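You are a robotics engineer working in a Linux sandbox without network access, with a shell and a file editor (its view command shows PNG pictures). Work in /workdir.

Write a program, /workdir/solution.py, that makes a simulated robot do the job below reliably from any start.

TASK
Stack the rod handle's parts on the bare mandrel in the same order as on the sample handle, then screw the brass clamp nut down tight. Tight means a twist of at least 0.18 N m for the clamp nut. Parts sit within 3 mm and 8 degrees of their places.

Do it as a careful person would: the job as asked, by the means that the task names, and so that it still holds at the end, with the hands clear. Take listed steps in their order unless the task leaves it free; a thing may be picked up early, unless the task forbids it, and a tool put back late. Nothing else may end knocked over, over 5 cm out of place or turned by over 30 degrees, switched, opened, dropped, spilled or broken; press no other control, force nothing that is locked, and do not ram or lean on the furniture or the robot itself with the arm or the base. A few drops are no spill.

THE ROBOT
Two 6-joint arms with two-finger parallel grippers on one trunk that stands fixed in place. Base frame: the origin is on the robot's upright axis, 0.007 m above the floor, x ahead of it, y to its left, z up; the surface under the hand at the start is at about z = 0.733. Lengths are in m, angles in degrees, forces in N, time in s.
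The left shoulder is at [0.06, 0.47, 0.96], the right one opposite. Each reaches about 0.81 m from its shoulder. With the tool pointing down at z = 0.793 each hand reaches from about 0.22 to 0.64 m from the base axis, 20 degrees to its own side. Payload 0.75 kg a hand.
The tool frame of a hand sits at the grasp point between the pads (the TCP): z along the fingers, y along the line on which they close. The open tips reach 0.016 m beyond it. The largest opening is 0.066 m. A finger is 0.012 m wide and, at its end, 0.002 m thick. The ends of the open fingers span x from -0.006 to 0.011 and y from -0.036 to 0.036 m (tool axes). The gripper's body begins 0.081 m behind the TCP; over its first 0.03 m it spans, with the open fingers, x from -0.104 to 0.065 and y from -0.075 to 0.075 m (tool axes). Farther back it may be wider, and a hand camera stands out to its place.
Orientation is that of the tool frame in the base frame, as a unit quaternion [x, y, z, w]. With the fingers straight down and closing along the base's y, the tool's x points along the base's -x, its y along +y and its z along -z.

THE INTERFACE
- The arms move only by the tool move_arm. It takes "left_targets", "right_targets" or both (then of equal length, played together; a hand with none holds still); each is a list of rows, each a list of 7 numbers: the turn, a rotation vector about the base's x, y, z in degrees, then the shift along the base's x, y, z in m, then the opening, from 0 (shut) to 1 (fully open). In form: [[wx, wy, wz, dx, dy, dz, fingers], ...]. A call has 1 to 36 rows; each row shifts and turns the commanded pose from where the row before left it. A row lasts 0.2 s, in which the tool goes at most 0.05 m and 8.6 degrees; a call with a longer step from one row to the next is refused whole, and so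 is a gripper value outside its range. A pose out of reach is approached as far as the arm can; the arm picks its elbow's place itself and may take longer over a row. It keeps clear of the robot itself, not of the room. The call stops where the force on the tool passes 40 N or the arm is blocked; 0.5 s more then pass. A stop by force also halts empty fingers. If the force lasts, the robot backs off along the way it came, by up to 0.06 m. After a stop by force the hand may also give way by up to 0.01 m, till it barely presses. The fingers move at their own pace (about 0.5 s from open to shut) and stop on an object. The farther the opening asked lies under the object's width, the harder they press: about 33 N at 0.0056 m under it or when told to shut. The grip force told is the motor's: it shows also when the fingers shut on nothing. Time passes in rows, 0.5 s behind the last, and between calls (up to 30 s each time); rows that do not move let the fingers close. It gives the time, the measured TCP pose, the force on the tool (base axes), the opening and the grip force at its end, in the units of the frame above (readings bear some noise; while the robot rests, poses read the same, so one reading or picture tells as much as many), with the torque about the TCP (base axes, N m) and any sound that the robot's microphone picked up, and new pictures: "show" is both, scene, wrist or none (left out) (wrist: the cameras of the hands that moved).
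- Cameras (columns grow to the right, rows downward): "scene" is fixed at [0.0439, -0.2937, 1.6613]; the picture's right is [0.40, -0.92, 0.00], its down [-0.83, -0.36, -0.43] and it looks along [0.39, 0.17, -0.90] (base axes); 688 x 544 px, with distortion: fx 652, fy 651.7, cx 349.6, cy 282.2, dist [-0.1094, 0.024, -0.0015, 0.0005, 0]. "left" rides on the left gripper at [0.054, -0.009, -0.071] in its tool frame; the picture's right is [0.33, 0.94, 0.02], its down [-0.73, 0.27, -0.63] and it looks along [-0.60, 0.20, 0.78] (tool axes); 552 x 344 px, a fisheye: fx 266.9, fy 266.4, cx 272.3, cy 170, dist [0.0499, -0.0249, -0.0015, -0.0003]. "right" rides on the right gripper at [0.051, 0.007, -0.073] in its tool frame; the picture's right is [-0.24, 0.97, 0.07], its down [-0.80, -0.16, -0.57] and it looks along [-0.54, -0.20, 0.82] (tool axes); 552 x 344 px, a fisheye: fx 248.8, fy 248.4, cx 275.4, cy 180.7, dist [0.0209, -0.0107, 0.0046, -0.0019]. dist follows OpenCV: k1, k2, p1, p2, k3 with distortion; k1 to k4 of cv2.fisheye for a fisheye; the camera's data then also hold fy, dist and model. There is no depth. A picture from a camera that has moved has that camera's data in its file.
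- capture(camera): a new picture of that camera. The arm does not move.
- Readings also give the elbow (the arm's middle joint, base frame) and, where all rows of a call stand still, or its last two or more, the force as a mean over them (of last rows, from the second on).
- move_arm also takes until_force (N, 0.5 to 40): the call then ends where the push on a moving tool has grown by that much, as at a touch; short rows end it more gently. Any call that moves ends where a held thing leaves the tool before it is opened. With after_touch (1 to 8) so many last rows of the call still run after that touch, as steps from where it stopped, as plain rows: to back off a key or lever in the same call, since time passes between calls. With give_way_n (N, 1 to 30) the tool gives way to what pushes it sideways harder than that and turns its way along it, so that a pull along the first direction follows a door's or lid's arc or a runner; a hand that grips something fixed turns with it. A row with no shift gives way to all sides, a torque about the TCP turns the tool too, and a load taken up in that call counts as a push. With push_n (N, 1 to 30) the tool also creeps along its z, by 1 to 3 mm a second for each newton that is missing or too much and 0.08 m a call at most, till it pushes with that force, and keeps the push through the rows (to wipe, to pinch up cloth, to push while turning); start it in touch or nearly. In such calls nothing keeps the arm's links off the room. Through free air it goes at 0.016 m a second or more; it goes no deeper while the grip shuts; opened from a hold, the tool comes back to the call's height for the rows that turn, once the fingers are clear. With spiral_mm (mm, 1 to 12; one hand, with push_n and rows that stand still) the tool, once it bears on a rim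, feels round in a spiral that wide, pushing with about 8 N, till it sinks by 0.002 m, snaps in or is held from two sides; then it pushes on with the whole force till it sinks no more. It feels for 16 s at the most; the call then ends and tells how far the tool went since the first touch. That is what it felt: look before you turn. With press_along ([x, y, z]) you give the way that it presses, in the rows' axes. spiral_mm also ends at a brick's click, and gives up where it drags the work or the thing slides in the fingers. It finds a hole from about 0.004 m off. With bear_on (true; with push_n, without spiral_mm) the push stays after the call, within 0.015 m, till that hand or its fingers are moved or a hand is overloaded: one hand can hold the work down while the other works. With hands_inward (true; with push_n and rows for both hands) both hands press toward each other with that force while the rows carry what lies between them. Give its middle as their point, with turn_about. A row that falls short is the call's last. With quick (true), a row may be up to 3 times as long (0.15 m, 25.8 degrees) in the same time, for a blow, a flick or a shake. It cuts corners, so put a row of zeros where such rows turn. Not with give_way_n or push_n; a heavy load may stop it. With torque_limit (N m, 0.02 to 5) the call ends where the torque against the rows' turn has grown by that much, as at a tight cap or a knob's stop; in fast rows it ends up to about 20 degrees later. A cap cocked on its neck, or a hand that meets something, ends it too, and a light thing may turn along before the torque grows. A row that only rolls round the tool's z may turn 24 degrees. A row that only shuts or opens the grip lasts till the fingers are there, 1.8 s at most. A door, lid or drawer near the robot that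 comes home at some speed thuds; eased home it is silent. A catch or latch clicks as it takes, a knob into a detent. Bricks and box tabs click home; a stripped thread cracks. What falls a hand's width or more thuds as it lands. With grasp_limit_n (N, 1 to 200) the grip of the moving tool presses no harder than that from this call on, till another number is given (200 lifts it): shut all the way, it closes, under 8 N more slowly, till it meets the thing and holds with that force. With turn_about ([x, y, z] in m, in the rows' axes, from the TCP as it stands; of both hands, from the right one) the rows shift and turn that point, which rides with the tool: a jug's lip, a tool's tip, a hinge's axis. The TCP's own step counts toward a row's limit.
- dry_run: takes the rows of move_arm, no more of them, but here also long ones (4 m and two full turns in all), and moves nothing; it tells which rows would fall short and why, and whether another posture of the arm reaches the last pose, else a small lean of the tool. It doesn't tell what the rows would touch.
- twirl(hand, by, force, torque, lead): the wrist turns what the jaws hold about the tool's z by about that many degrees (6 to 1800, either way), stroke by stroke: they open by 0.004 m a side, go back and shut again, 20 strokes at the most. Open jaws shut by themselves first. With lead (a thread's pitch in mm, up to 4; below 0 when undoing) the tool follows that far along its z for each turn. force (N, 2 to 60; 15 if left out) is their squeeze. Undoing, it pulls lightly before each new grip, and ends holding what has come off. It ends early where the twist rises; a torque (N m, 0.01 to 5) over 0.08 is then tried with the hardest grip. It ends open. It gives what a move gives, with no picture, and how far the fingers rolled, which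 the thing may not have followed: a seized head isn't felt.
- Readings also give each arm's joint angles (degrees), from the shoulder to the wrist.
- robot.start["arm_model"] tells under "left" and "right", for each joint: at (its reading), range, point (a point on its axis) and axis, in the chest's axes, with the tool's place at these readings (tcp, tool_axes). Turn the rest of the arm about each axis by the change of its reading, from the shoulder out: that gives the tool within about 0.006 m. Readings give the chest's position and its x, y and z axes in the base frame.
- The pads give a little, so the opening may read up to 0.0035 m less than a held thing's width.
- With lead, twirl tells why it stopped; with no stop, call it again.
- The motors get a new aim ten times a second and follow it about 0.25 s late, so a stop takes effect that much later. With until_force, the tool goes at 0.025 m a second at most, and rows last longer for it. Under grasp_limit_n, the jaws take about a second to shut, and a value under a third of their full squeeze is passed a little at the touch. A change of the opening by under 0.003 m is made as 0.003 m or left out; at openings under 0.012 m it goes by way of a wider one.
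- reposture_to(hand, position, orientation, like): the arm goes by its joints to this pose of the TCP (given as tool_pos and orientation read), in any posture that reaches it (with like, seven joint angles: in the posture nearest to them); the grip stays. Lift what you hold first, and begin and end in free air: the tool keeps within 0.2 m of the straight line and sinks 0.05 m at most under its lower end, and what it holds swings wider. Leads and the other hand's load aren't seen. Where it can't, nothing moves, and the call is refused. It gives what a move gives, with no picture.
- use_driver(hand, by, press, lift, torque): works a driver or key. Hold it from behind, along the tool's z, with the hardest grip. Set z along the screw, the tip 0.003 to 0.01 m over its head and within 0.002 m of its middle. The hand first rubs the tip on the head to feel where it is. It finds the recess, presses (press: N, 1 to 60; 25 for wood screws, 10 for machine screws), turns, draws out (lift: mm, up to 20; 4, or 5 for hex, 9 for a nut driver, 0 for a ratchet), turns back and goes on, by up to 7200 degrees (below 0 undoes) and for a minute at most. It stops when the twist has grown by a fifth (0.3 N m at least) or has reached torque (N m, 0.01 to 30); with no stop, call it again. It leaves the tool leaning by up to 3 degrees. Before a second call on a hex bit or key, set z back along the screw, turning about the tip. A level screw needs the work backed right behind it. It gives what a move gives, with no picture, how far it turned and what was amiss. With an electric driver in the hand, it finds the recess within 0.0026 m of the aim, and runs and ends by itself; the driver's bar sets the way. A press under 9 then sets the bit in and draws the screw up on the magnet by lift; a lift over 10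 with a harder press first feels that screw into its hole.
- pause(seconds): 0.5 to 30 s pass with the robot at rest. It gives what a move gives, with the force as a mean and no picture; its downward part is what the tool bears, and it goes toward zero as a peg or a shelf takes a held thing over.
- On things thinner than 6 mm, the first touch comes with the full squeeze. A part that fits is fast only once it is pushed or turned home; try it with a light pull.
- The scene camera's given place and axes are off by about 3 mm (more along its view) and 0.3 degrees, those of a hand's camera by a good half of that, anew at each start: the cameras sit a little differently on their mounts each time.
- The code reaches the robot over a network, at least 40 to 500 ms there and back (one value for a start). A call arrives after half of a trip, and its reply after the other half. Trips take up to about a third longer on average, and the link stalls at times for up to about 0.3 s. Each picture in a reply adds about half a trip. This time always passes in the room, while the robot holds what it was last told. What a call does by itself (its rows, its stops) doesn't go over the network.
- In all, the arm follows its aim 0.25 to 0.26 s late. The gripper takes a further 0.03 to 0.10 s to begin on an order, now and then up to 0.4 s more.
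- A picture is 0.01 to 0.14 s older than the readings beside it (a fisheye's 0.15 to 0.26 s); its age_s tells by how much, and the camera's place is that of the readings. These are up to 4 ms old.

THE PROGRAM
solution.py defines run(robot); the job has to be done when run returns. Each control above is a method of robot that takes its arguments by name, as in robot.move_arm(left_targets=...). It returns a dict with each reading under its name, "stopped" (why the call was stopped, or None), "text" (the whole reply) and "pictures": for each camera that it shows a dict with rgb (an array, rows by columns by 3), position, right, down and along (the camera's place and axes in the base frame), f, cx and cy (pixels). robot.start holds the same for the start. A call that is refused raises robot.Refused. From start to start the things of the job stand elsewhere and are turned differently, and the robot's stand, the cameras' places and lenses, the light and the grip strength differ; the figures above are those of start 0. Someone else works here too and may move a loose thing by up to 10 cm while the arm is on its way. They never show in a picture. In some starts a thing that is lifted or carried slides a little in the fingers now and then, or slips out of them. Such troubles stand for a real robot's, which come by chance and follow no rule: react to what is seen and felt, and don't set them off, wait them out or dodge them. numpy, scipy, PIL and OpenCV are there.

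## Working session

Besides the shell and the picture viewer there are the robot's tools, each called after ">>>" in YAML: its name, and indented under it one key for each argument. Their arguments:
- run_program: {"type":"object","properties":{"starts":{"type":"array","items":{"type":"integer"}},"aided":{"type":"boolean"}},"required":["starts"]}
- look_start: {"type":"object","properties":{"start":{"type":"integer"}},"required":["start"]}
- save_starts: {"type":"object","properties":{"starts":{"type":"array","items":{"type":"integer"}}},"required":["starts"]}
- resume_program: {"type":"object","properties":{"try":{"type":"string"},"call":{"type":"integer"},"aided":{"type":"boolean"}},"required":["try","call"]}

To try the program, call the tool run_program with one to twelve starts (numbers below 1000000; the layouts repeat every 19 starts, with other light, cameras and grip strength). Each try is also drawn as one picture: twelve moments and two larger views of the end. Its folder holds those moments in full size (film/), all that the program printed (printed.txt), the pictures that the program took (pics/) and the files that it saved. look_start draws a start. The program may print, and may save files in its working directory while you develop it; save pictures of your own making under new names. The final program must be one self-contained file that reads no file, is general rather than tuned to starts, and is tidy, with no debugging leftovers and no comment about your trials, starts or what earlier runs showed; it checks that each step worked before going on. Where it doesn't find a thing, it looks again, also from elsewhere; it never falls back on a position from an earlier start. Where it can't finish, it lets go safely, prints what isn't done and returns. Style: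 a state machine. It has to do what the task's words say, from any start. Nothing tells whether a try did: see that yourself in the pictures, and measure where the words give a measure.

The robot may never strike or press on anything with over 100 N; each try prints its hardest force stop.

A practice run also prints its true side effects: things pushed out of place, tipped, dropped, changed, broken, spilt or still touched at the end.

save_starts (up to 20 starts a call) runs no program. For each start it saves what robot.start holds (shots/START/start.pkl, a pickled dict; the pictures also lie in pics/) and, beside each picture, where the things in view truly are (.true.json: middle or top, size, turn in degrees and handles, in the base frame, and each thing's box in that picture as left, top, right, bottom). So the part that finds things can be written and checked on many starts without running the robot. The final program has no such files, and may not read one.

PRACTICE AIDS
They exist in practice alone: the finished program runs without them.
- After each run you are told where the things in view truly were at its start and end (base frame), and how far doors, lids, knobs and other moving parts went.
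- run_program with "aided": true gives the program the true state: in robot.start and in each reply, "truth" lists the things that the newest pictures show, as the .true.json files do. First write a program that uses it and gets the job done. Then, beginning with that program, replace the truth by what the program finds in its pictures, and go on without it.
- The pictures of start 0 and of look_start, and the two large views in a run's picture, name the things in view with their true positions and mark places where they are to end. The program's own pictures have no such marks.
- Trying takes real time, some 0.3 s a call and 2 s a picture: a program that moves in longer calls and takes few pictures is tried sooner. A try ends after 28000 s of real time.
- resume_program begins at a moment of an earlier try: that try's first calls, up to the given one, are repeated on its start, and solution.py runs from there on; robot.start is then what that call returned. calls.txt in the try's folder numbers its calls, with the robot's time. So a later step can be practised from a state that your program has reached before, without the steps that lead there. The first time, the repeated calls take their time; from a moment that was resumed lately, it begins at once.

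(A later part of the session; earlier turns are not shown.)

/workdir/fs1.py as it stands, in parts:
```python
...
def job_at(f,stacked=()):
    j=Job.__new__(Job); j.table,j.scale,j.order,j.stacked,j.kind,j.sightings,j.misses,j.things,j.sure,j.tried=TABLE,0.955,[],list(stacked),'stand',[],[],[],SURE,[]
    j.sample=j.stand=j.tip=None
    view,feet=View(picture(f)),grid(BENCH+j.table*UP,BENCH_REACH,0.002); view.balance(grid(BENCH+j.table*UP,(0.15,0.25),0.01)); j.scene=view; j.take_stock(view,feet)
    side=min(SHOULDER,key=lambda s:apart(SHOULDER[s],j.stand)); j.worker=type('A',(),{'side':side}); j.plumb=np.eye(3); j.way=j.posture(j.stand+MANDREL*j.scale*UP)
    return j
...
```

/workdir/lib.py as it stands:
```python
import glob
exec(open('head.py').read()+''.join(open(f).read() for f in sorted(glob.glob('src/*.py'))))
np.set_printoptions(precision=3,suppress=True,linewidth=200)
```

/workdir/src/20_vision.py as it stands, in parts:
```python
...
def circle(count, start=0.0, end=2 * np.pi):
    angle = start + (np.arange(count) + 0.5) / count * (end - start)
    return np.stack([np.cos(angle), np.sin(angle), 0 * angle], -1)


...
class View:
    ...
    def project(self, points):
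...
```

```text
truly, at the start (base frame, m): mandrel stand middle [0.326, 0.091, 0.861], turned -179.0 degrees; butt ring middle [0.322, 0.218, 0.756], turned 141.0 degrees; trim ring middle [0.227, 0.274, 0.753], turned 33.0 degrees; long cork grip middle [0.401, -0.023, 0.771], turned 21.0 degrees; burl ring middle [0.299, -0.044, 0.755], turned 168.0 degrees; trim ring middle [0.332, 0.011, 0.753], turned 10.0 degrees; rod reel seat middle [0.357, -0.065, 0.777], turned -52.0 degrees; trim ring middle [0.229, 0.105, 0.753], turned 64.0 degrees; short cork grip middle [0.22, -0.026, 0.761], turned -18.0 degrees; burl ring middle [0.355, -0.178, 0.755], turned -120.0 degrees; winding check middle [0.241, 0.193, 0.754], turned 10.0 degrees; clamp nut middle [0.291, -0.097, 0.756], turned 14.0 degrees; lid middle [0.514, 0.112, 0.959], turned -112.0 degrees; sample rod handle middle [0.408, 0.226, 0.863], turned -102.0 degrees; water bottle middle [0.514, 0.112, 0.856], turned -112.0 degrees; spooler plug middle [0.526, 0.206, 0.811], turned -91.0 degrees
truly, at the end (base frame, m): mandrel stand middle [0.36, 0.084, 0.861], turned 99.0 degrees; butt ring middle [0.36, 0.084, 0.776], turned 147.0 degrees; trim ring middle [0.36, 0.084, 0.786], turned 63.0 degrees; long cork grip middle [0.36, 0.084, 0.812], turned -117.0 degrees; burl ring middle [0.36, 0.084, 0.84], turned 113.0 degrees; trim ring middle [0.361, 0.084, 0.849], turned -60.0 degrees; rod reel seat middle [0.361, 0.084, 0.881], turned -160.0 degrees; trim ring middle [0.361, 0.084, 0.912], turned 111.0 degrees; short cork grip middle [0.36, 0.084, 0.928], turned 17.0 degrees; burl ring middle [0.36, 0.084, 0.945], turned 178.0 degrees; winding check middle [0.36, 0.084, 0.956], turned -156.0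 degrees; clamp nut middle [0.36, 0.084, 0.967], turned 145.0 degrees; take-up spool middle [0.485, -0.562, 0.833], turned -21.0 degrees; motor shaft middle [0.502, -0.518, 0.833], turned to -0.0 degrees (shut 0.0, open 360.0); line guide middle [0.574, -0.53, 0.851], slid to 0.0 (shut -0.05, open 0.036); power switch middle [0.541, -0.374, 0.851], turned to 12.0 degrees (shut -12.0, open 12.0)
truly, parts that move: power switch turns from -12 (shut) to 12 (open) degrees: 12 at the start, 12 to 12 on the way, 12 at the end; motor shaft turns from 0 (shut) to 360 (open) degrees: -0 at the start, -0 to -0 on the way, -0 at the end; jog button slides from 0 (shut) to 4 (open) mm: -0 at the start, -0 to -0 on the way, -0 at the end; line guide slides from -50 (shut) to 36 (open) mm: 0 at the start, 0 to 0 on the way, 0 at the end; speed dial turns from 0 (shut) to 240 (open) degrees: 0 at the start, 0 to 0 on the way, 0 at the end; run switch turns from -22 (shut) to 22 (open) degrees: -22 at the start, -22 to -22 on the way, -22 at the end
Setback: the butt ring is not where it was
Setback: the blue ring sits askew in the fingers
Setback: the burl ring is not where it was
Setback: out of reach
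Setback: out of reach
Setback: out of reach
Setback: out of reach
Setback: out of reach
Setback: out of reach
Setback: out of reach
Setback: out of reach
Setback: out of reach
Setback: out of reach
Setback: out of reach
Setback: stopped in row 11 (left hand): the held thing left the tool; the commanded pose is now the measured one
Setback: out of reach
Setback: out of reach
Setback: out of reach
Setback: out of reach
Setback: out of reach
Setback: out of reach
Setback: out of reach
Setback: out of reach
Setback: out of reach
Setback: out of reach
Setback: out of reach
Setback: out of reach
Setback: out of reach
Not done: the nut is not tight.

start 118: the program ran to its end; ended at 1672 s after 922 calls; force stops 0; side effects: none; picture: runs/049_start118/film.png
truly, at the start (base frame, m): mandrel stand middle [0.321, 0.133, 0.849], turned -163.0 degrees; butt ring middle [0.367, -0.038, 0.743], turned 4.0 degrees; trim ring middle [0.244, 0.255, 0.74], turned 103.0 degrees; long cork grip middle [0.437, 0.059, 0.759], turned 63.0 degrees; burl ring middle [0.31, -0.035, 0.742], turned -64.0 degrees; trim ring middle [0.334, -0.11, 0.74], turned -47.0 degrees; rod reel seat middle [0.306, 0.031, 0.764], turned -164.0 degrees; trim ring middle [0.38, 0.271, 0.74], turned -34.0 degrees; short cork grip middle [0.339, 0.219, 0.748], turned -36.0 degrees; burl ring middle [0.454, 0.146, 0.742], turned 162.0 degrees; winding check middle [0.379, -0.113, 0.741], turned 34.0 degrees; clamp nut middle [0.372, 0.021, 0.743], turned 152.0 degrees; lid middle [0.521, 0.168, 0.946], turned -21.0 degrees; water bottle middle [0.521, 0.168, 0.843], turned -21.0 degrees; soaking tub middle [0.566, 0.006, 0.774], turned -85.0 degrees; sample rod handle middle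 [0.456, 0.266, 0.85], turned -87.0 degrees
truly, at the end (base frame, m): mandrel stand middle [0.338, 0.131, 0.849], turned 165.0 degrees; butt ring middle [0.338, 0.131, 0.763], turned -78.0 degrees; trim ring middle [0.338, 0.131, 0.774], turned -143.0 degrees; long cork grip middle [0.338, 0.131, 0.8], turned -137.0 degrees; burl ring middle [0.338, 0.131, 0.827], turned -11.0 degrees; trim ring middle [0.338, 0.131, 0.837], turned 44.0 degrees; rod reel seat middle [0.338, 0.131, 0.868], turned -106.0 degrees; trim ring middle [0.338, 0.131, 0.9], turned 109.0 degrees; short cork grip middle [0.338, 0.131, 0.916], turned 18.0 degrees; burl ring middle [0.338, 0.131, 0.933], turned 115.0 degrees; winding check middle [0.338, 0.131, 0.943], turned -50.0 degrees; clamp nut middle [0.338, 0.131, 0.955], turned 20.0 degrees; take-up spool middle [0.593, -0.511, 0.82], turned -15.0 degrees; sample rod handle middle [0.456, 0.266, 0.85], turned -87.0 degrees
truly, parts that move: power switch turns from -12 (shut) to 12 (open) degrees: 12 at the start, 12 to 12 on the way, 12 at the end; speed dial turns from 0 (shut) to 240 (open) degrees: 0 at the start, 0 to 0 on the way, 0 at the end
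Setback: stopped in row 12 (left hand): the held thing left the tool; the commanded pose is now the measured one
The nut took a twist of 0.28 N m.
Done: the handle is stacked and the nut is tight.

start 119: the program ran to its end; ended at 1512 s after 871 calls; force stops 0; side effects: none; picture: runs/049_start119/film.png
truly, at the start (base frame, m): mandrel stand middle [0.445, 0.085, 0.845], turned -88.0 degrees; butt ring middle [0.357, 0.129, 0.739], turned -90.0 degrees; trim ring middle [0.332, 0.245, 0.737], turned -132.0 degrees; long cork grip middle [0.494, -0.076, 0.755], turned -145.0 degrees; burl ring middle [0.316, 0.098, 0.738], turned 60.0 degrees; trim ring middle [0.502, -0.132, 0.737], turned -14.0 degrees; rod reel seat middle [0.334, -0.202, 0.761], turned -134.0 degrees; trim ring middle [0.328, 0.044, 0.737], turned -38.0 degrees; short cork grip middle [0.36, 0.005, 0.745], turned 12.0 degrees; burl ring middle [0.387, -0.081, 0.738], turned -167.0 degrees; winding check middle [0.332, -0.058, 0.737], turned 144.0 degrees; clamp nut middle [0.452, -0.06, 0.74], turned -98.0 degrees; sample rod handle middle [0.462, 0.199, 0.846], turned -98.0 degrees; lid middle [0.62, 0.094, 0.943], turned -26.0 degrees; water bottle middle [0.62, 0.094, 0.839], turned -26.0 degrees; spooler plug middle [0.618, 0.202, 0.795], turned -84.0 degrees
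truly, at the end (base frame, m): mandrel stand middle [0.44, 0.091, 0.845], turned -130.0 degrees; butt ring middle [0.44, 0.091, 0.76], turned -96.0 degrees; trim ring middle [0.44, 0.091, 0.77], turned 141.0 degrees; long cork grip middle [0.44, 0.091, 0.796], turned -72.0 degrees; burl ring middle [0.439, 0.09, 0.824], turned -34.0 degrees; trim ring middle [0.44, 0.09, 0.833], turned -25.0 degrees; rod reel seat middle [0.44, 0.091, 0.864], turned 151.0 degrees; trim ring middle [0.44, 0.09, 0.896], turned -99.0 degrees; short cork grip middle [0.44, 0.09, 0.912], turned 23.0 degrees; burl ring middle [0.44, 0.09, 0.929], turned 173.0 degrees; winding check middle [0.44, 0.09, 0.939], turned 64.0 degrees; clamp nut middle [0.44, 0.091, 0.951], turned -169.0 degrees
truly, parts that move: power switch turns from -12 (shut) to 12 (open) degrees: 12 at the start, 12 to 12 on the way, 12 at the end; jog button slides from 0 (shut) to 4 (open) mm: -0 at the start, -0 to -0 on the way, -0 at the end
Setback: the butt ring is not where it was
The nut took a twist of 0.30 N m.
Done: the handle is stacked and the nut is tight.

start 120: the program ran to its end; ended at 877 s after 294 calls; force stops 0; side effects: rh butt on the floor; picture: runs/049_start120/film.png
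truly, at the start (base frame, m): mandrel stand middle [0.497, 0.237, 0.86], turned -103.0 degrees; butt ring middle [0.539, -0.016, 0.748], turned 143.0 degrees; trim ring middle [0.295, 0.267, 0.745], turned 57.0 degrees; long cork grip middle [0.451, -0.119, 0.764], turned 69.0 degrees; burl ring middle [0.434, -0.03, 0.747], turned 48.0 degrees; trim ring middle [0.405, 0.132, 0.745], turned 48.0 degrees; rod reel seat middle [0.466, 0.059, 0.77], turned 98.0 degrees; trim ring middle [0.421, 0.045, 0.745], turned -150.0 degrees; short cork grip middle [0.351, 0.052, 0.753], turned -101.0 degrees; burl ring middle [0.361, 0.19, 0.747], turned -52.0 degrees; winding check middle [0.37, -0.118, 0.746], turned 112.0 degrees; clamp nut middle [0.352, -0.062, 0.748], turned -129.0 degrees; sample rod handle middle [0.379, 0.277, 0.861], turned -77.0 degrees; lid middle [0.552, 0.132, 0.951], turned -83.0 degrees; water bottle middle [0.552, 0.132, 0.847], turned -83.0 degrees; spooler plug middle [0.653, 0.27, 0.803], turned -84.0 degrees
truly, at the end (base frame, m): mandrel stand middle [0.497, 0.237, 0.86], turned -103.0 degrees; butt ring middle [0.383, 0.213, 0.015], turned 47.0 degrees; trim ring middle [0.295, 0.267, 0.745], turned 57.0 degrees; long cork grip middle [0.451, -0.119, 0.764], turned 69.0 degrees; burl ring middle [0.434, -0.03, 0.747], turned 48.0 degrees; trim ring middle [0.405, 0.132, 0.745], turned 48.0 degrees; rod reel seat middle [0.471, 0.058, 0.77], turned 97.0 degrees; trim ring middle [0.439, 0.007, 0.745], turned -150.0 degrees; short cork grip middle [0.351, 0.052, 0.753], turned -101.0 degrees; burl ring middle [0.361, 0.19, 0.747], turned -52.0 degrees; winding check middle [0.37, -0.118, 0.746], turned 112.0 degrees; clamp nut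 middle [0.352, -0.062, 0.748], turned -129.0 degrees; sample rod handle middle [0.379, 0.277, 0.861], turned -77.0 degrees
truly, parts that move: power switch turns from -12 (shut) to 12 (open) degrees: 12 at the start, 12 to 12 on the way, 12 at the end; jog button slides from 0 (shut) to 4 (open) mm: -0 at the start, -0 to -0 on the way, -0 at the end
Setback: the butt ring is not where it was
Setback: the butt ring is not where it was
Setback: the butt ring is not where it was
Setback: the butt ring is not where it was
Setback: the butt ring is not where it was
Setback: the butt ring is not where it was
Setback: the butt ring cannot be reached safely
Setback: the butt ring is not in sight
Setback: the butt ring is not where it was
Setback: the butt ring is not where it was
Setback: the butt ring cannot be reached safely
Setback: the butt ring is not where it was
Setback: the butt ring is not where it was
Setback: the butt ring is not where it was
Setback: the butt ring is not where it was
Setback: the butt ring is not where it was
Setback: the butt ring is not where it was
Setback: the butt ring cannot be reached safely
Setback: the butt ring is not where it was
Setback: the butt ring is not where it was
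Setback: the butt ring is not where it was
Setback: the butt ring is not in sight
Setback: the butt ring is not where it was
Setback: the butt ring cannot be reached safely
Setback: the butt ring is not where it was
Setback: the butt ring is not where it was
Setback: the butt ring cannot be reached safely
Setback: the butt ring cannot be reached safely
Setback: the butt ring cannot be reached safely
Setback: the butt ring cannot be reached safely
Not done: still to be put on the mandrel: butt ring, blue ring, blue ring, red ring, burl ring, burl ring, long cork, short cork, reel seat, winding check, clamp nut
Not done: the nut is not tight.

start 121: the program ran to its end; ended at 979 s after 257 calls; force stops 0; side effects: none; picture: runs/049_start121/film.png
truly, at the start (base frame, m): mandrel stand middle [0.428, -0.012, 0.859], turned -84.0 degrees; butt ring middle [0.261, -0.008, 0.751], turned -162.0 degrees; trim ring middle [0.458, -0.115, 0.748], turned -72.0 degrees; long cork grip middle [0.438, -0.264, 0.767], turned -30.0 degrees; burl ring middle [0.356, 0.059, 0.75], turned -177.0 degrees; trim ring middle [0.409, -0.15, 0.748], turned -169.0 degrees; rod reel seat middle [0.319, -0.036, 0.773], turned 80.0 degrees; trim ring middle [0.438, -0.182, 0.748], turned -142.0 degrees; short cork grip middle [0.288, -0.178, 0.757], turned -169.0 degrees; burl ring middle [0.3, 0.063, 0.75], turned 5.0 degrees; winding check middle [0.297, -0.252, 0.749], turned 3.0 degrees; clamp nut middle [0.316, -0.107, 0.752], turned 165.0 degrees; sample rod handle middle [0.475, 0.088, 0.86], turned -82.0 degrees; lid middle [0.566, -0.051, 0.954], turned -99.0 degrees; soaking tub middle [0.564, -0.193, 0.782], turned -90.0 degrees; spooler plug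 middle [0.58, 0.057, 0.806], turned -90.0 degrees
truly, at the end (base frame, m): mandrel stand middle [0.428, -0.012, 0.859], turned -84.0 degrees; butt ring middle [0.261, -0.008, 0.751], turned -162.0 degrees; trim ring middle [0.458, -0.115, 0.748], turned -72.0 degrees; long cork grip middle [0.438, -0.264, 0.767], turned -30.0 degrees; burl ring middle [0.356, 0.059, 0.75], turned -177.0 degrees; trim ring middle [0.409, -0.15, 0.748], turned -169.0 degrees; rod reel seat middle [0.319, -0.036, 0.773], turned 80.0 degrees; trim ring middle [0.438, -0.182, 0.748], turned -142.0 degrees; short cork grip middle [0.288, -0.178, 0.757], turned -169.0 degrees; burl ring middle [0.3, 0.063, 0.75], turned 5.0 degrees; winding check middle [0.297, -0.252, 0.749], turned 3.0 degrees; clamp nut middle [0.316, -0.107, 0.752], turned 165.0 degrees; motor shaft middle [0.563, -0.667, 0.828], turned to -0.0 degrees (shut 0.0, open 360.0); take-up spool middle [0.547, -0.711, 0.828], turned -20.0 degrees; power switch middle [0.601, -0.522, 0.847], turned to 12.0 degrees (shut -12.0, open 12.0)
truly, parts that move: power switch turns from -12 (shut) to 12 (open) degrees: 12 at the start, 12 to 12 on the way, 12 at the end; jog button slides from 0 (shut) to 4 (open) mm: -0 at the start, -0 to -0 on the way, -0 at the end; motor shaft turns from 0 (shut) to 360 (open) degrees: -0 at the start, -0 to -0 on the way, -0 at the end; speed dial turns from 0 (shut) to 240 (open) degrees: 0 at the start, 0 to 0 on the way, 0 at the end
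Setback: the stand is not where it was
Setback: the stand is not where it was
Setback: the stand is not where it was
Setback: the stand is not where it was
Setback: the stand is not where it was
Setback: the stand is not where it was
Setback: the stand is not where it was
Setback: the stand is not where it was
Setback: the stand is not where it was
Setback: the stand is not where it was
Setback: the stand is not where it was
Setback: the stand is not where it was
Setback: the stand is not where it was
Setback: the stand is not where it was
Setback: the stand is not where it was
Setback: the stand is not where it was
Setback: the stand is not where it was
Setback: the stand is not where it was
Setback: the stand is not where it was
Setback: the stand is not where it was
Setback: the stand is not where it was
Setback: the stand is not where it was
Setback: the stand is not where it was
Setback: the stand is not where it was
Setback: the stand is not where it was
Setback: the stand is not where it was
Setback: the stand is not where it was
Setback: index -1 is out of bounds for axis 0 with size 0
Setback: the stand is not where it was
Setback: index -1 is out of bounds for axis 0 with size 0
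Not done: still to be put on the mandrel: butt ring, blue ring, blue ring, red ring, burl ring, burl ring, long cork, short cork, reel seat, winding check, clamp nut
Not done: the nut is not tight.
```

```bash
cd /workdir; sed -n 70,222p src/20_vision.py; ls runs/049_start121/pics | head -20; head -20 runs/049_start121/calls.txt | cut -c1-150
```

```text
    """Points of a level square grid."""
    x, y = (np.arange(-r, r + step / 2, step) for r in np.broadcast_to(reach, 2))
    return centre + at_height(np.stack(np.meshgrid(x, y, indexing="ij"), -1), 0.0)


class View:
    """A picture with its camera."""

    def __init__(self, picture):
        self.data = picture
        self.pos = np.array(picture["position"])
        self.axes = np.array([picture["right"], picture["down"], picture["along"]]).T
        self.rgb = np.asarray(picture["rgb"], np.float32)
        self.tones, self.bare, self.grey, self.maps = None, None, None, {}

    def swing(self, rotation, pivot):
        """Correct the camera's pose by a rotation about `pivot`."""
        self.pos, self.axes = pivot + rotation @ (self.pos - pivot), rotation @ self.axes
        return self

    def project(self, points):
        x, y, z = np.moveaxis((points - self.pos) @ self.axes, -1, 0)
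        k = self.data["dist"]
        if self.data["model"] == "fisheye":
            r = np.hypot(x, y) + 1e-12
            t = np.arctan2(r, z)
            gain = t * (1 + t**2 * np.polyval(k[::-1], np.minimum(t**2, 2.0))) / r
            a, b = x * gain, y * gain
        else:
            x, y = x / z, y / z
            r2 = x * x + y * y
            gain = 1 + r2 * (k[0] + r2 * (k[1] + r2 * k[4]))
            a = x * gain + 2 * k[2] * x * y + k[3] * (r2 + 2 * x * x)
            b = y * gain + 2 * k[3] * x * y + k[2] * (r2 + 2 * y * y)
        return np.stack([self.data["f"] * a + self.data["cx"], self.data["fy"] * b + self.data["cy"]], -1)

    def sighted(self, point, z):
        """The point at height `z` that the camera sees in the same direction as `point`."""
        return self.pos + (point - self.pos) * (z - self.pos[2]) / (point[2] - self.pos[2])

    @staticmethod
    def pick(image, pixels):
        """The image's values at these pixels; zero outside it."""
        flat = pixels.reshape(-1, 2).astype(np.float32)
        rows = np.pad(flat, ((0, 1024 - len(flat) % 1024), (0, 0))).reshape(-1, 1024, 2)
        values = cv2.remap(image, rows, None, cv2.INTER_LINEAR)
        return values.reshape((-1,) + image.shape[2:])[:len(flat)].reshape(pixels.shape[:-1] + image.shape[2:])

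    def balance(self, table_points):
        """Find the bare table, whose colour is the main bright one at these points, and relate all colours to it."""
        r, g, b = np.moveaxis(np.log(cv2.GaussianBlur(self.rgb, (0, 0), 0.8) + 12), -1, 0)
        tones = np.stack([(r + g + b) / 3, r - g, b - g], -1)
        seen = self.pick(cv2.blur(tones, (3, 3)), self.project(table_points)).reshape(-1, 3)
        seen = seen[seen[:, 0] > np.percentile(seen[seen[:, 0] > 0, 0], 90) - 0.35]
        seen = seen[::len(seen) // 600 + 1]
        alike = np.linalg.norm(seen[:, None, 1:] - seen[:, 1:], axis=-1) < 0.03
        tones = tones - np.median(seen[alike[alike.sum(1).argmax()]], 0)
        slope = np.hypot(*np.gradient(cv2.GaussianBlur(tones, (0, 0), 0.8), axis=(0, 1))).max(-1)
        plain = (slope < 0.022) & (np.hypot(tones[..., 1], tones[..., 2]) < 0.11) & (tones[..., 0] > -0.7)
        count, regions = cv2.connectedComponents(cv2.erode(plain.astype(np.uint8), None), connectivity=4)
        size = np.bincount(regions.ravel())
        light, red, blue = (np.bincount(regions.ravel(), tones[..., i].ravel()) / size for i in range(3))
        bare = ((np.arange(count) > 0) & (size > 400) & (light > -0.3) & (np.hypot(red, blue) < 0.055))[regions].astype(np.float32)
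        for width in (301, 91):
            tones -= cv2.blur(bare[..., None] * tones, (width, width)) / (cv2.blur(bare, (width, width)) + 0.02)[..., None]
        self.tones, self.bare = tones, cv2.dilate(bare.astype(np.uint8), None, iterations=2)
        self.grey = np.median(tones[(tones[..., 0] < -0.45) & (g > 3.5)], 0) * np.float32([0, 1, 1])

    def density(self, colour):
        mean, spread = np.float32(COLOURS[colour])
        return np.exp(-0.5 * (((self.tones - mean - self.grey * (colour != "table")) / spread) ** 2).sum(-1))

    def share(self, colour, points):
        """How well the picture has this colour at a set of points, from 0 to 1. Points outside it count little."""
        if colour not in self.maps:
            own = self.density(colour)
            rival = sum(self.density(other) for other in RIVALS.get(colour, ()))
            rival = rival + (colour != "table") * 3 * self.density("table")
            self.maps[colour] = np.stack([own / (own + rival + np.float32(0.02)), np.ones_like(own)], -1)
        share, seen = np.moveaxis(self.pick(self.maps[colour], self.project(points)).mean(-2), -1, 0)
        return share / (0.1 + 0.9 * seen)

    def around(self, feet, shape):
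        """`shape` placed on each foot, turned so that its x points to the camera."""
        x = unit(at_height(self.pos - feet, 0.0) + 1e-9)[..., None, :]
        return feet[..., None, :] + shape[:, :1] * x + shape[:, 1:2] * np.cross(UP, x) + shape[:, 2:] * UP

    def cover(self, mask, foot, radius, height):
        """Mark an upright cylinder's pixels in `mask`."""
        rims = np.concatenate([foot + circle(16) * radius + z * UP for z in (0, height)])
        cv2.fillConvexPoly(mask, cv2.convexHull(self.project(rims).round().astype(np.int32)), 1)

    def likeness(self, kind, feet, scale):
        """How well an upright thing of this kind standing at each of `feet` explains the picture."""
        z, r = outline(kind, scale)
        colours = [point[2] for point in OUTLINES[kind]]
        distance = np.linalg.norm(self.pos - feet, axis=-1)
        steep, slant = (self.pos[2] - feet[:, 2]) / distance, apart(self.pos, feet) / distance
        blur = max(0.0025, 2.2 * distance.mean() / self.data["f"])
        before, behind = circle(6, -1.5, 1.5), circle(6, 1.64, 4.64)

        def mean(colour, shape):
            return self.share(colour, self.around(feet, shape))

        def light(shape):
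            return self.pick(np.ascontiguousarray(self.tones[..., 0]), self.project(self.around(feet, shape)))

        if kind == "socket":  # a dark plug on a bright box
            plug, box = (np.concatenate([before * k + z[0] * UP, behind * k + z[-1] * UP]) for k in (0.75 * r[0], 1.7 * r[0]))
            bright = np.sort(light(box))[:, 2:6].mean(-1)
            contrast = bright - np.maximum(np.percentile(light(plug), 85, axis=-1), -0.7)
            return np.tanh(2 * contrast) * np.sqrt(mean("black", plug)) * (1 - 0.5 * mean("table", box))
        face = np.concatenate([circle(10) * (BORE + (r[-1] - BORE) * k) for k in (0.4, 0.7)]) + z[-1] * UP
        area = steep * np.pi * r[-1] ** 2
        inside = area * mean(colours[-1], face)
        deep = np.array([blur / max(steep.mean(), 0.5), blur, 0])
        spill = [mean(colours[0], before * (r[0] + deep) + z[0] * UP),
                 mean(colours[-1], behind * (r.max() + deep) + z[-1] * UP)]
        for i in range(len(z) - 1):
            at = (np.arange(4) + 0.5) / 4
            zs, rs = z[i] + at * (z[i + 1] - z[i]), r[i] + at * (r[i + 1] - r[i])
            band = (r[i] + r[i + 1]) * (slant * (z[i + 1] - z[i]) + np.pi * steep * max(r[i] - r[i + 1] - 0.002, 0))
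            inside = inside + band * mean(colours[i], np.concatenate([circle(4, -1.1, 1.1) * b + a * UP for a, b in zip(zs, rs)]))
            area = area + band
        score = inside / area * (1 - np.mean(spill, 0)) * (1 - 0.3 * np.max(spill, 0))
        if kind != "bottle":
            ground = np.concatenate([before * (r[0] + 2 * deep), behind * (r.max() + 2 * deep) + z[-1] * UP])
            score = score * np.clip(0.3 + 1.1 * mean("table", ground), 0, 1)
        if kind != "stand":
            hole, top = light(circle(4) * BORE * 0.4 + z[-1] * UP).mean(-1), light(face).mean(-1)
            if colours[-1] in ("cork", "silver"):
                score = score * np.clip(0.35 + 2 * (top - hole), 0.2, 1)
            elif colours[-1] == "black":
                score = score * np.clip(0.85 + 2 * (top - hole), 0.4, 1)
            elif kind == "bottle":
                score = score * np.clip(1.2 - 3 * (top - hole), 0.2, 1)
        return score

    def search(self, kind, feet, scale, least=0.3):
        """Places among `feet` where this kind of thing seems to stand, best first, with their scores."""
        feet = feet.reshape(-1, 3)
        z, r = outline(kind, scale)
        feet = feet[self.share(OUTLINES[kind][-1][2], feet[:, None] + circle(3) * 0.72 * r[-1] + z[-1] * UP) > 0.25]
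        if not len(feet):
            return []
        score, found = self.likeness(kind, feet, scale), []
        while score.max() > least and len(found) < 6:
            best = score.argmax()
            near = apart(feet, feet[best]) < 1.5 * r.max()
            weight = np.maximum(score - 0.93 * score[best], 0) * near
            found.append((float(score[best]), weight @ feet / weight.sum()))
            score = score * ~near
        return found
000_left.json
000_left.png
000_right.json
000_right.png
000_scene.json
000_scene.png
004_scene.json
004_scene.png
005_right.json
005_right.png
011_scene.json
011_scene.png
012_right.json
012_right.png
015_scene.json
015_scene.png
016_right.json
016_right.png
018_right.json
018_right.png
1 3.9 s move_arm
2 6.9 s move_arm
3 7.2 s capture
4 17.5 s move_arm
5 18.7 s move_arm
6 20.4 s move_arm
7 24.4 s move_arm
8 24.7 s capture
9 33.7 s move_arm
10 38.1 s move_arm
11 38.4 s capture
12 48.1 s move_arm
13 50.1 s move_arm
14 52.2 s move_arm
15 56.0 s move_arm
16 57.9 s move_arm
17 59.3 s move_arm
18 63.4 s move_arm
19 63.7 s capture
20 74.7 s move_arm
```

```bash
cd /workdir && cat fs1.py | head -30; for s in 111 115 121; do ls runs/049_start$s/pics/*.png | head -14 | xargs -n1 basename | tr '\n' ' '; echo; done; cat > m3.py <<'E'
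import sys,cv2,numpy as np
# m3.py cols width run:file,file ...
cols,w=int(sys.argv[1]),int(sys.argv[2]); T=[]
for a in sys.argv[3:]:
    r,fs=a.split(':')
    for f in fs.split(','):
        im=cv2.imread(f'runs/{r}/pics/{f}.png') if not f.startswith('film') else cv2.imread(f'runs/{r}/{f}.png')
        im=cv2.resize(im,(w,int(im.shape[0]*w/im.shape[1])),interpolation=cv2.INTER_AREA); cv2.putText(im,r[-3:]+' '+f,(4,14),0,.45,(0,0,255)); T.append(im)
rows=[]
for i in range(0,len(T),cols):
    t=T[i:i+cols]; h=max(x.shape[0] for x in t); t=[np.pad(x,((0,h-x.shape[0]),(0,0),(0,0))) for x in t]; rows.append(np.pad(np.hstack(t),((0,0),(0,w*(cols-len(t))),(0,0))))
cv2.imwrite('v/a.png',np.vstack(rows))
E
python m3.py 3 500 049_start121:004_scene 049_start115:004_scene 049_start111:004_scene 049_start121:005_right 049_start115:005_right 049_start111:005_left
```

```text
from lib import *
import json,time,sys
np.set_printoptions(precision=3,suppress=True)
def note(*a,**k): pass
import lib; lib.note=note
def picture(f): return {**json.load(open(f[:-4]+'.json')),'rgb':np.ascontiguousarray(cv2.imread(f)[...,::-1])}
def job_at(f,stacked=()):
    j=Job.__new__(Job); j.table,j.scale,j.order,j.stacked,j.kind,j.sightings,j.misses,j.things,j.sure,j.tried=TABLE,0.955,[],list(stacked),'stand',[],[],[],SURE,[]
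    j.sample=j.stand=j.tip=None
    view,feet=View(picture(f)),grid(BENCH+j.table*UP,BENCH_REACH,0.002); view.balance(grid(BENCH+j.table*UP,(0.15,0.25),0.01)); j.scene=view; j.take_stock(view,feet)
    side=min(SHOULDER,key=lambda s:apart(SHOULDER[s],j.stand)); j.worker=type('A',(),{'side':side}); j.plumb=np.eye(3); j.way=j.posture(j.stand+MANDREL*j.scale*UP)
    return j
if __name__=='__main__':
  for f,st in [('runs/045_start100/pics/155_scene.png',['butt ring','blue ring'])]+[(f,()) for f in sorted(glob.glob('runs/045_*/pics/004_scene.png')+glob.glob('runs/036_*/pics/004_scene.png'))]:
    try: j=job_at(f,st)
    except Exception as e: print(f,e); continue
    w=j.worker.side; g='left' if w=='right' else 'right'; t=time.time()
    print(f[5:17],w[0],j.way[1],[round(float(j.room.free_spot(g,w,0.043,t_,j.way[1])[0]),3) for t_ in(-20,-10,0,10,20,30)],'own',[round(float(j.room.free_spot(w,w,0.043,t_,j.way[1])[0]),3) for t_ in(-30,30)],round((time.time()-t)/8,1),flush=True)
000_left.png 000_right.png 000_scene.png 004_scene.png 005_left.png 011_scene.png 012_left.png 015_scene.png 016_left.png 018_left.png 023_scene.png 024_left.png 026_left.png 027_left.png 
000_left.png 000_right.png 000_scene.png 004_scene.png 005_right.png 011_scene.png 012_right.png 015_scene.png 016_right.png 022_scene.png 023_right.png 029_scene.png 030_right.png 036_scene.png 
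000_left.png 000_right.png 000_scene.png 004_scene.png 005_right.png 011_scene.png 012_right.png 015_scene.png 016_right.png 018_right.png 019_right.png 020_right.png 023_right.png 026_scene.png 
```

View /workdir/v/a.png

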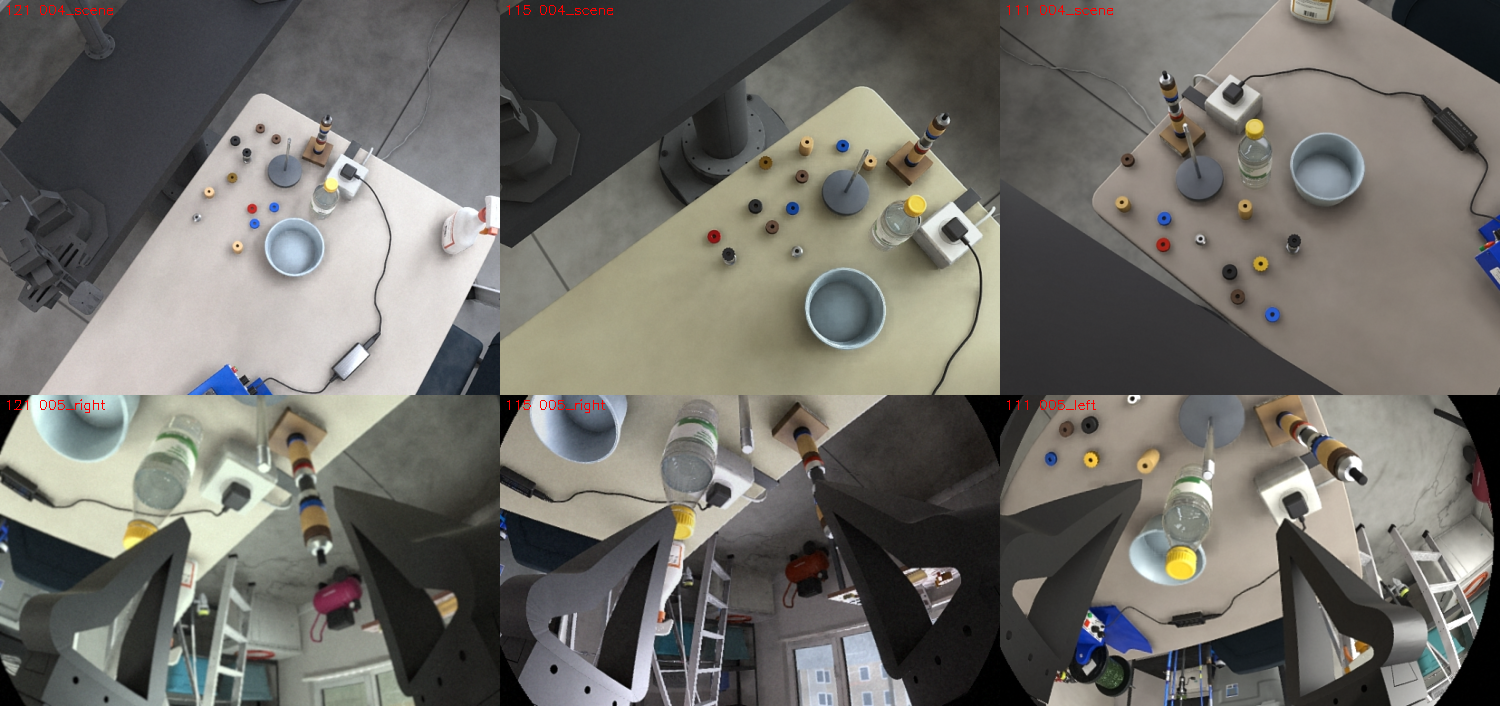

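View /workdir/runs/049_start120/film.png

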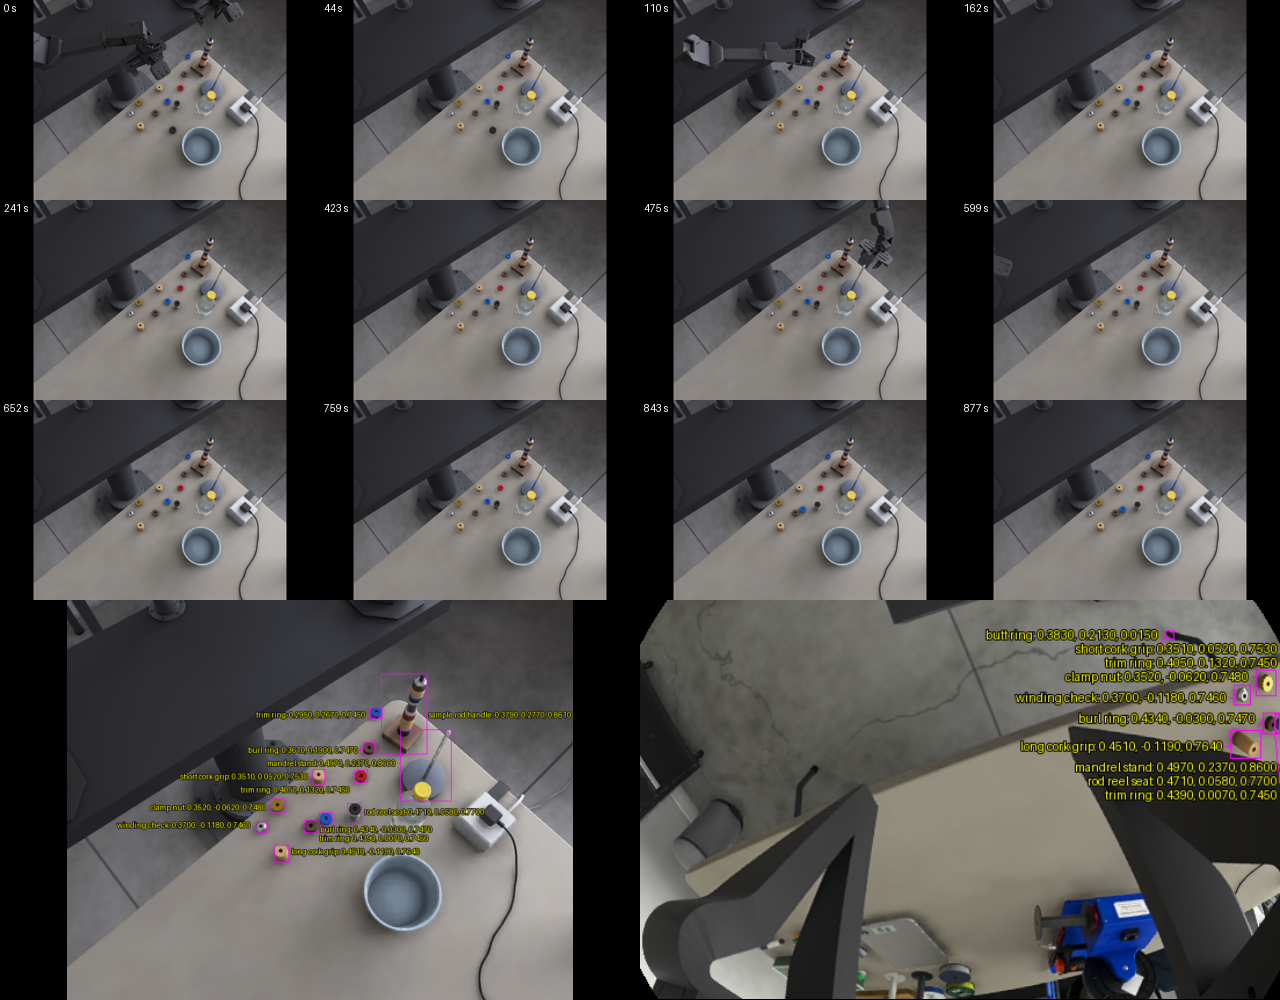

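```bash
cd /workdir && ls runs/049_start120/pics/*.png | head -60 | xargs -n1 basename | sed 's/.png//' | tr '\n' ' '; ls runs/049_start120; cat runs/049_start120/pics/005_*.json | head -c 700
```

```text
000_left 000_right 000_scene 004_scene 005_left 007_left 008_left 009_left 012_left 015_scene 016_left 018_left 021_scene 022_right 024_right 038_right 071_right 072_right 103_right 109_scene 110_left 115_scene 116_left 121_scene 122_left 127_scene 128_left 129_left 134_scene 135_left 136_left 137_left 142_scene 143_left 145_right 148_left 153_scene 154_left 156_right 159_left 160_left 162_right 165_left 168_scene 169_left 170_left 171_left 172_left 175_right 176_right 177_right 178_right 181_scene 182_left 186_scene 187_right 191_scene 193_scene 194_left 195_left calls.txt
film
film.png
pics
printed.txt
solution.py
{"position": [0.4369, 0.2461, 1.104], "right": [0.3023, 0.953, -0.0238], "down": [0.6815, -0.1986, 0.7044], "along": [0.6665, -0.2291, -0.7095], "f": 259.7, "cx": 279.3, "cy": 166.6, "fy": 259.2, "dist": [0.0634, -0.0139, 0.0039, -0.001], "model": "fisheye", "age_s": 0.18}
```

```bash
cd /workdir && python m3.py 3 500 049_start120:071_right,072_right,103_right,021_scene,109_scene && cat runs/049_start120/pics/103_right.json | head -c 200; cat src/30_room.py
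```

```text
{"position": [0.2927, 0.0542, 0.767], "right": [-0.9458, -0.2605, 0.194], "down": [0.0615, 0.4427, 0.8945], "along": [-0.319, 0.858, -0.4027], "f": 266.8, "cx": 275.9, "cy": 177.6, "fy": 266.3, "dist"

# ---------------------------------------------------------------- free space

SHELF_FRONT, SHELF_TOP = 0.178, 0.836  # the robot's own shelf, which overhangs the table
BENCH, BENCH_REACH = np.array([0.39, 0.0, 0.0]), (0.3, 0.5)
CELL, LAYER = 0.004, 0.015


def hand_balls(opening):
    """Spheres (x, y, z, radius) in the tool frame that cover the hand; the first six are its fingertips."""
    half = opening * 500
    finger = [(0, 1, 10, 6), (1, 3, -2, 8), (2, 7, -18, 12), (2, 14, -38, 18), (0, 20, -62, 24)]
    balls = [(x, side * (half + y), z, r) for x, y, z, r in finger for side in (-1, 1)]
    balls += [(x, y, -92, 20) for x in (-12, 12) for y in (-58, -30, 30, 58)]
    balls += [(0, 0, -105, 34), (0, 0, -140, 36), (0, 0, -190, 42), (52, 0, -84, 17), (-93, 0, -118, 33), (-50, 0, -125, 26)]
    return np.array(balls) / 1000 - [0, 0, FINGERTIP, 0]


def comfortable(side, pos, axes):
    q = np.degrees(inverse(side, pos, axes))
    near = np.linalg.norm(pos - HAND * axes[..., 2] - SHOULDER[side], axis=-1) < REACH - 0.014
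    return near & (q[..., 1] < 66) & (abs(q[..., 3]) < 75) & (q[..., 4] > 20) & (q[..., 4] < 117) & (abs(q[..., 5]) < 160)


def span(tilt):
    """About how far from its shoulder a hand with this tilt reaches on the table."""
    return REACH - 0.014 + HAND * np.sin(np.radians(abs(tilt)))


class Room:
    """What stands in the hand's way: known upright cylinders, and whatever else hides the table."""

    def __init__(self, view, table, posts):
        self.table = table
        self.posts = np.array(posts)  # x, y, radius, top
        self.cells = grid(BENCH + table * UP, BENCH_REACH, CELL)
        bare, bench = view.bare.copy(), np.zeros_like(view.bare)
        cv2.fillConvexPoly(bench, cv2.convexHull(cv2.findNonZero(bare)), 1)
        to_thing, to_edge = (distance_transform_edt(view.pick(mask, view.project(self.cells)) > 0, CELL) for mask in (bare, bench))
        self.elbow_room = np.minimum(to_thing, 0.6 * to_edge)
        for x, y, radius, top in self.posts:
            view.cover(bare, np.array([x, y, table]), radius + 0.009, top - table)
        columns = self.cells[:, :, None] + np.arange(6)[:, None] * LAYER * UP
        solid = np.logical_and.accumulate(view.pick(bare, view.project(columns)) == 0, axis=2)
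        solid[view.pick(bench, view.project(self.cells)) == 0] = False
        self.clutter = distance_transform_edt(~np.pad(solid, ((0, 0), (0, 0), (0, 6))), (CELL, CELL, LAYER))

    def safety(self, side, pos, axes, opening, target):
        """For tool poses: the gap to the known things other than `target`, and the gap to the clutter."""
        balls = hand_balls(opening)
        centres = pos[..., None, :] + balls[:, :3] @ np.swapaxes(axes, -1, -2)
        q = inverse(side, pos, axes)
        forearm = (rot(2, q[..., 0]) @ rot(1, q[..., 1] + q[..., 2] - np.pi / 2))[..., None, :, 0]
        wrist = (pos - HAND * axes[..., 2])[..., None, :]
        centres = np.concatenate([centres, wrist - forearm * np.arange(0.04, 0.25, 0.04)[:, None]], -2)
        radii = np.concatenate([balls[:, 3], np.full(6, 0.036)])
        posts = self.posts[(apart(self.posts, target) > 0.018) | (self.posts[:, 3] > self.table + 0.1)]
        beside = np.concatenate([apart(centres[..., None, :], posts) - posts[:, 2], centres[..., :1] - SHELF_FRONT], -1)
        over = centres[..., 2:] - np.append(posts[:, 3], SHELF_TOP)
        gap = np.hypot(np.maximum(beside, 0), np.maximum(over, 0)) + np.minimum(np.maximum(beside, over), 0)
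        gap = gap.min(-1) - radii
        gap[..., :6] *= 2  # the fingertips are guided more closely than the rest
        index = np.round((centres - self.cells[0, 0]) / (CELL, CELL, LAYER)).astype(int)
        index = np.clip(index, 0, np.array(self.clutter.shape) - 1)
        return gap.min(-1), (self.clutter[tuple(np.moveaxis(index, -1, 0))] - radii).min(-1)

    def grasp(self, side, foot, opening, tilts, short=0.0, tried=(), along=UP):
        """The best way for this hand to bring its fingertips to `foot`, or `short` of it: (merit, gap, heading, tilt).

        Unless `along` is upright, the hand has to head that way.
        """
        ways = [(bearing(side, foot) + swing, tilt) for swing in range(-150, 151, 6) for tilt in tilts]
        axes = np.array([attitude(*way) for way in ways])
        ahead = rot(2, np.radians(ways)[:, 0])[..., 0]
        pos = foot - short * ahead
        gap, loose = self.safety(side, pos, axes, opening, foot)
        swing, tilt = (np.array(ways) - [bearing(side, foot), 0]).T
        merit = np.minimum(gap, 0.03) + np.minimum(gap, 0) + 0.5 * (np.clip(loose, -0.02, 0.03) - 0.03) - 2e-5 * abs(swing) - 1.5e-4 * abs(tilt - tilts[0])
        merit -= 0.004 * (tilt < 0)
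        for place, way in tried:
            merit -= 0.012 * (apart(place, foot) < 0.02) * np.exp(-2 * ((axes - attitude(*way)) ** 2).sum((1, 2)))
        merit[~comfortable(side, pos, axes) | (ahead @ along < 0.997 * np.hypot(*along[:2]))] = -1
        best = merit.argmax()
        return merit[best], gap[best], *ways[best]

    def free_spot(self, giver, taker, opening, giver_tilt, taker_tilt, wanted=0.05):
        """The place that suits both hands best, if possible with the `wanted` room round it: (merit, place, the giver's way)."""
        spots, room = self.cells[::3, ::3].reshape(-1, 3), self.elbow_room[::3, ::3].ravel()
        far = apart(spots, SHOULDER[taker])
        appeal = 0.5 * np.minimum(room, wanted) + 3 * np.minimum(room - 0.025, 0) - 0.05 * np.maximum(abs(spots[:, 1]) - 0.15, 0)
        appeal -= 0.01 * far + 0.7 * np.maximum(far + 0.02 - span(taker_tilt), 0)  # the part may come to stand a little farther off
        appeal -= (room < 0.018) | (apart(spots, SHOULDER[giver]) > span(giver_tilt))
        best = -np.inf, None, None
        for i in np.argsort(-appeal):
            if appeal[i] + 0.02 <= best[0]:
                break
            giving, _, *way = self.grasp(giver, spots[i], opening, [giver_tilt])
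            taking = max(self.grasp(taker, spots[i], opening, [taker_tilt])[0], -0.03)
            best = max(best, (appeal[i] + min(giving, taking, 0.02) + min(giving, 0), spots[i], way), key=first)
        return best
```

View /workdir/v/a.png

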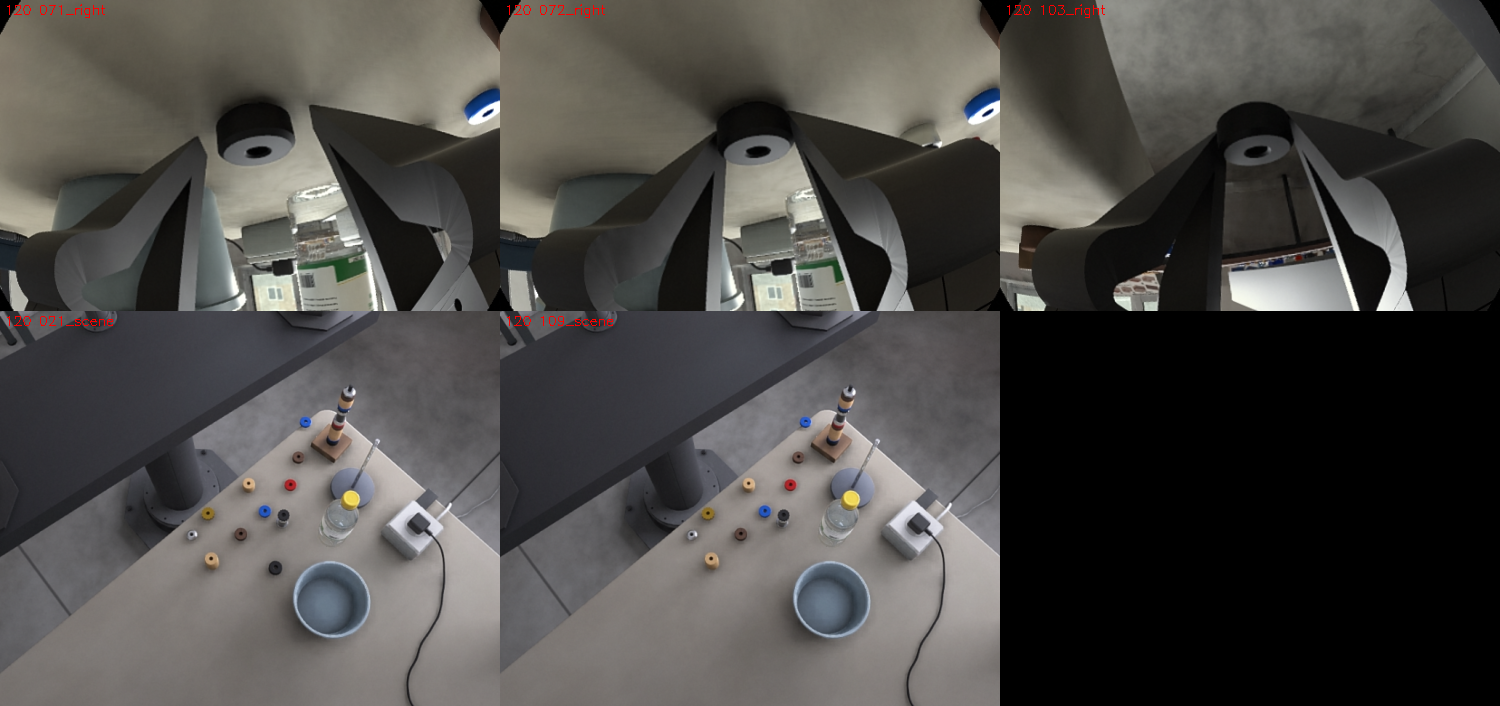

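```bash
cd /workdir && cat > tb1.py <<'E'
from fs1 import *
T=[]
for f in sys.argv[1:]:
    j=job_at(f); v=j.scene
    im=cv2.imread(f); cs,_=cv2.findContours(v.bare,cv2.RETR_LIST,cv2.CHAIN_APPROX_NONE); cv2.drawContours(im,cs,-1,(0,0,255),1)
    for x in np.arange(.2,.7,.1):
        for y in np.arange(-.4,.5,.1): cv2.circle(im,tuple(v.project(np.array([x,y,j.table])).round().astype(int).tolist()),2,(0,255,0) if abs(x-.3)>.01 else (255,0,0),-1)
    T.append(im)
cv2.imwrite('v/a.png',np.hstack(T))
E
export OMP_NUM_THREADS=1; python tb1.py runs/049_start120/pics/021_scene.png runs/049_start111/pics/004_scene.png
```

```text
(no output)
```

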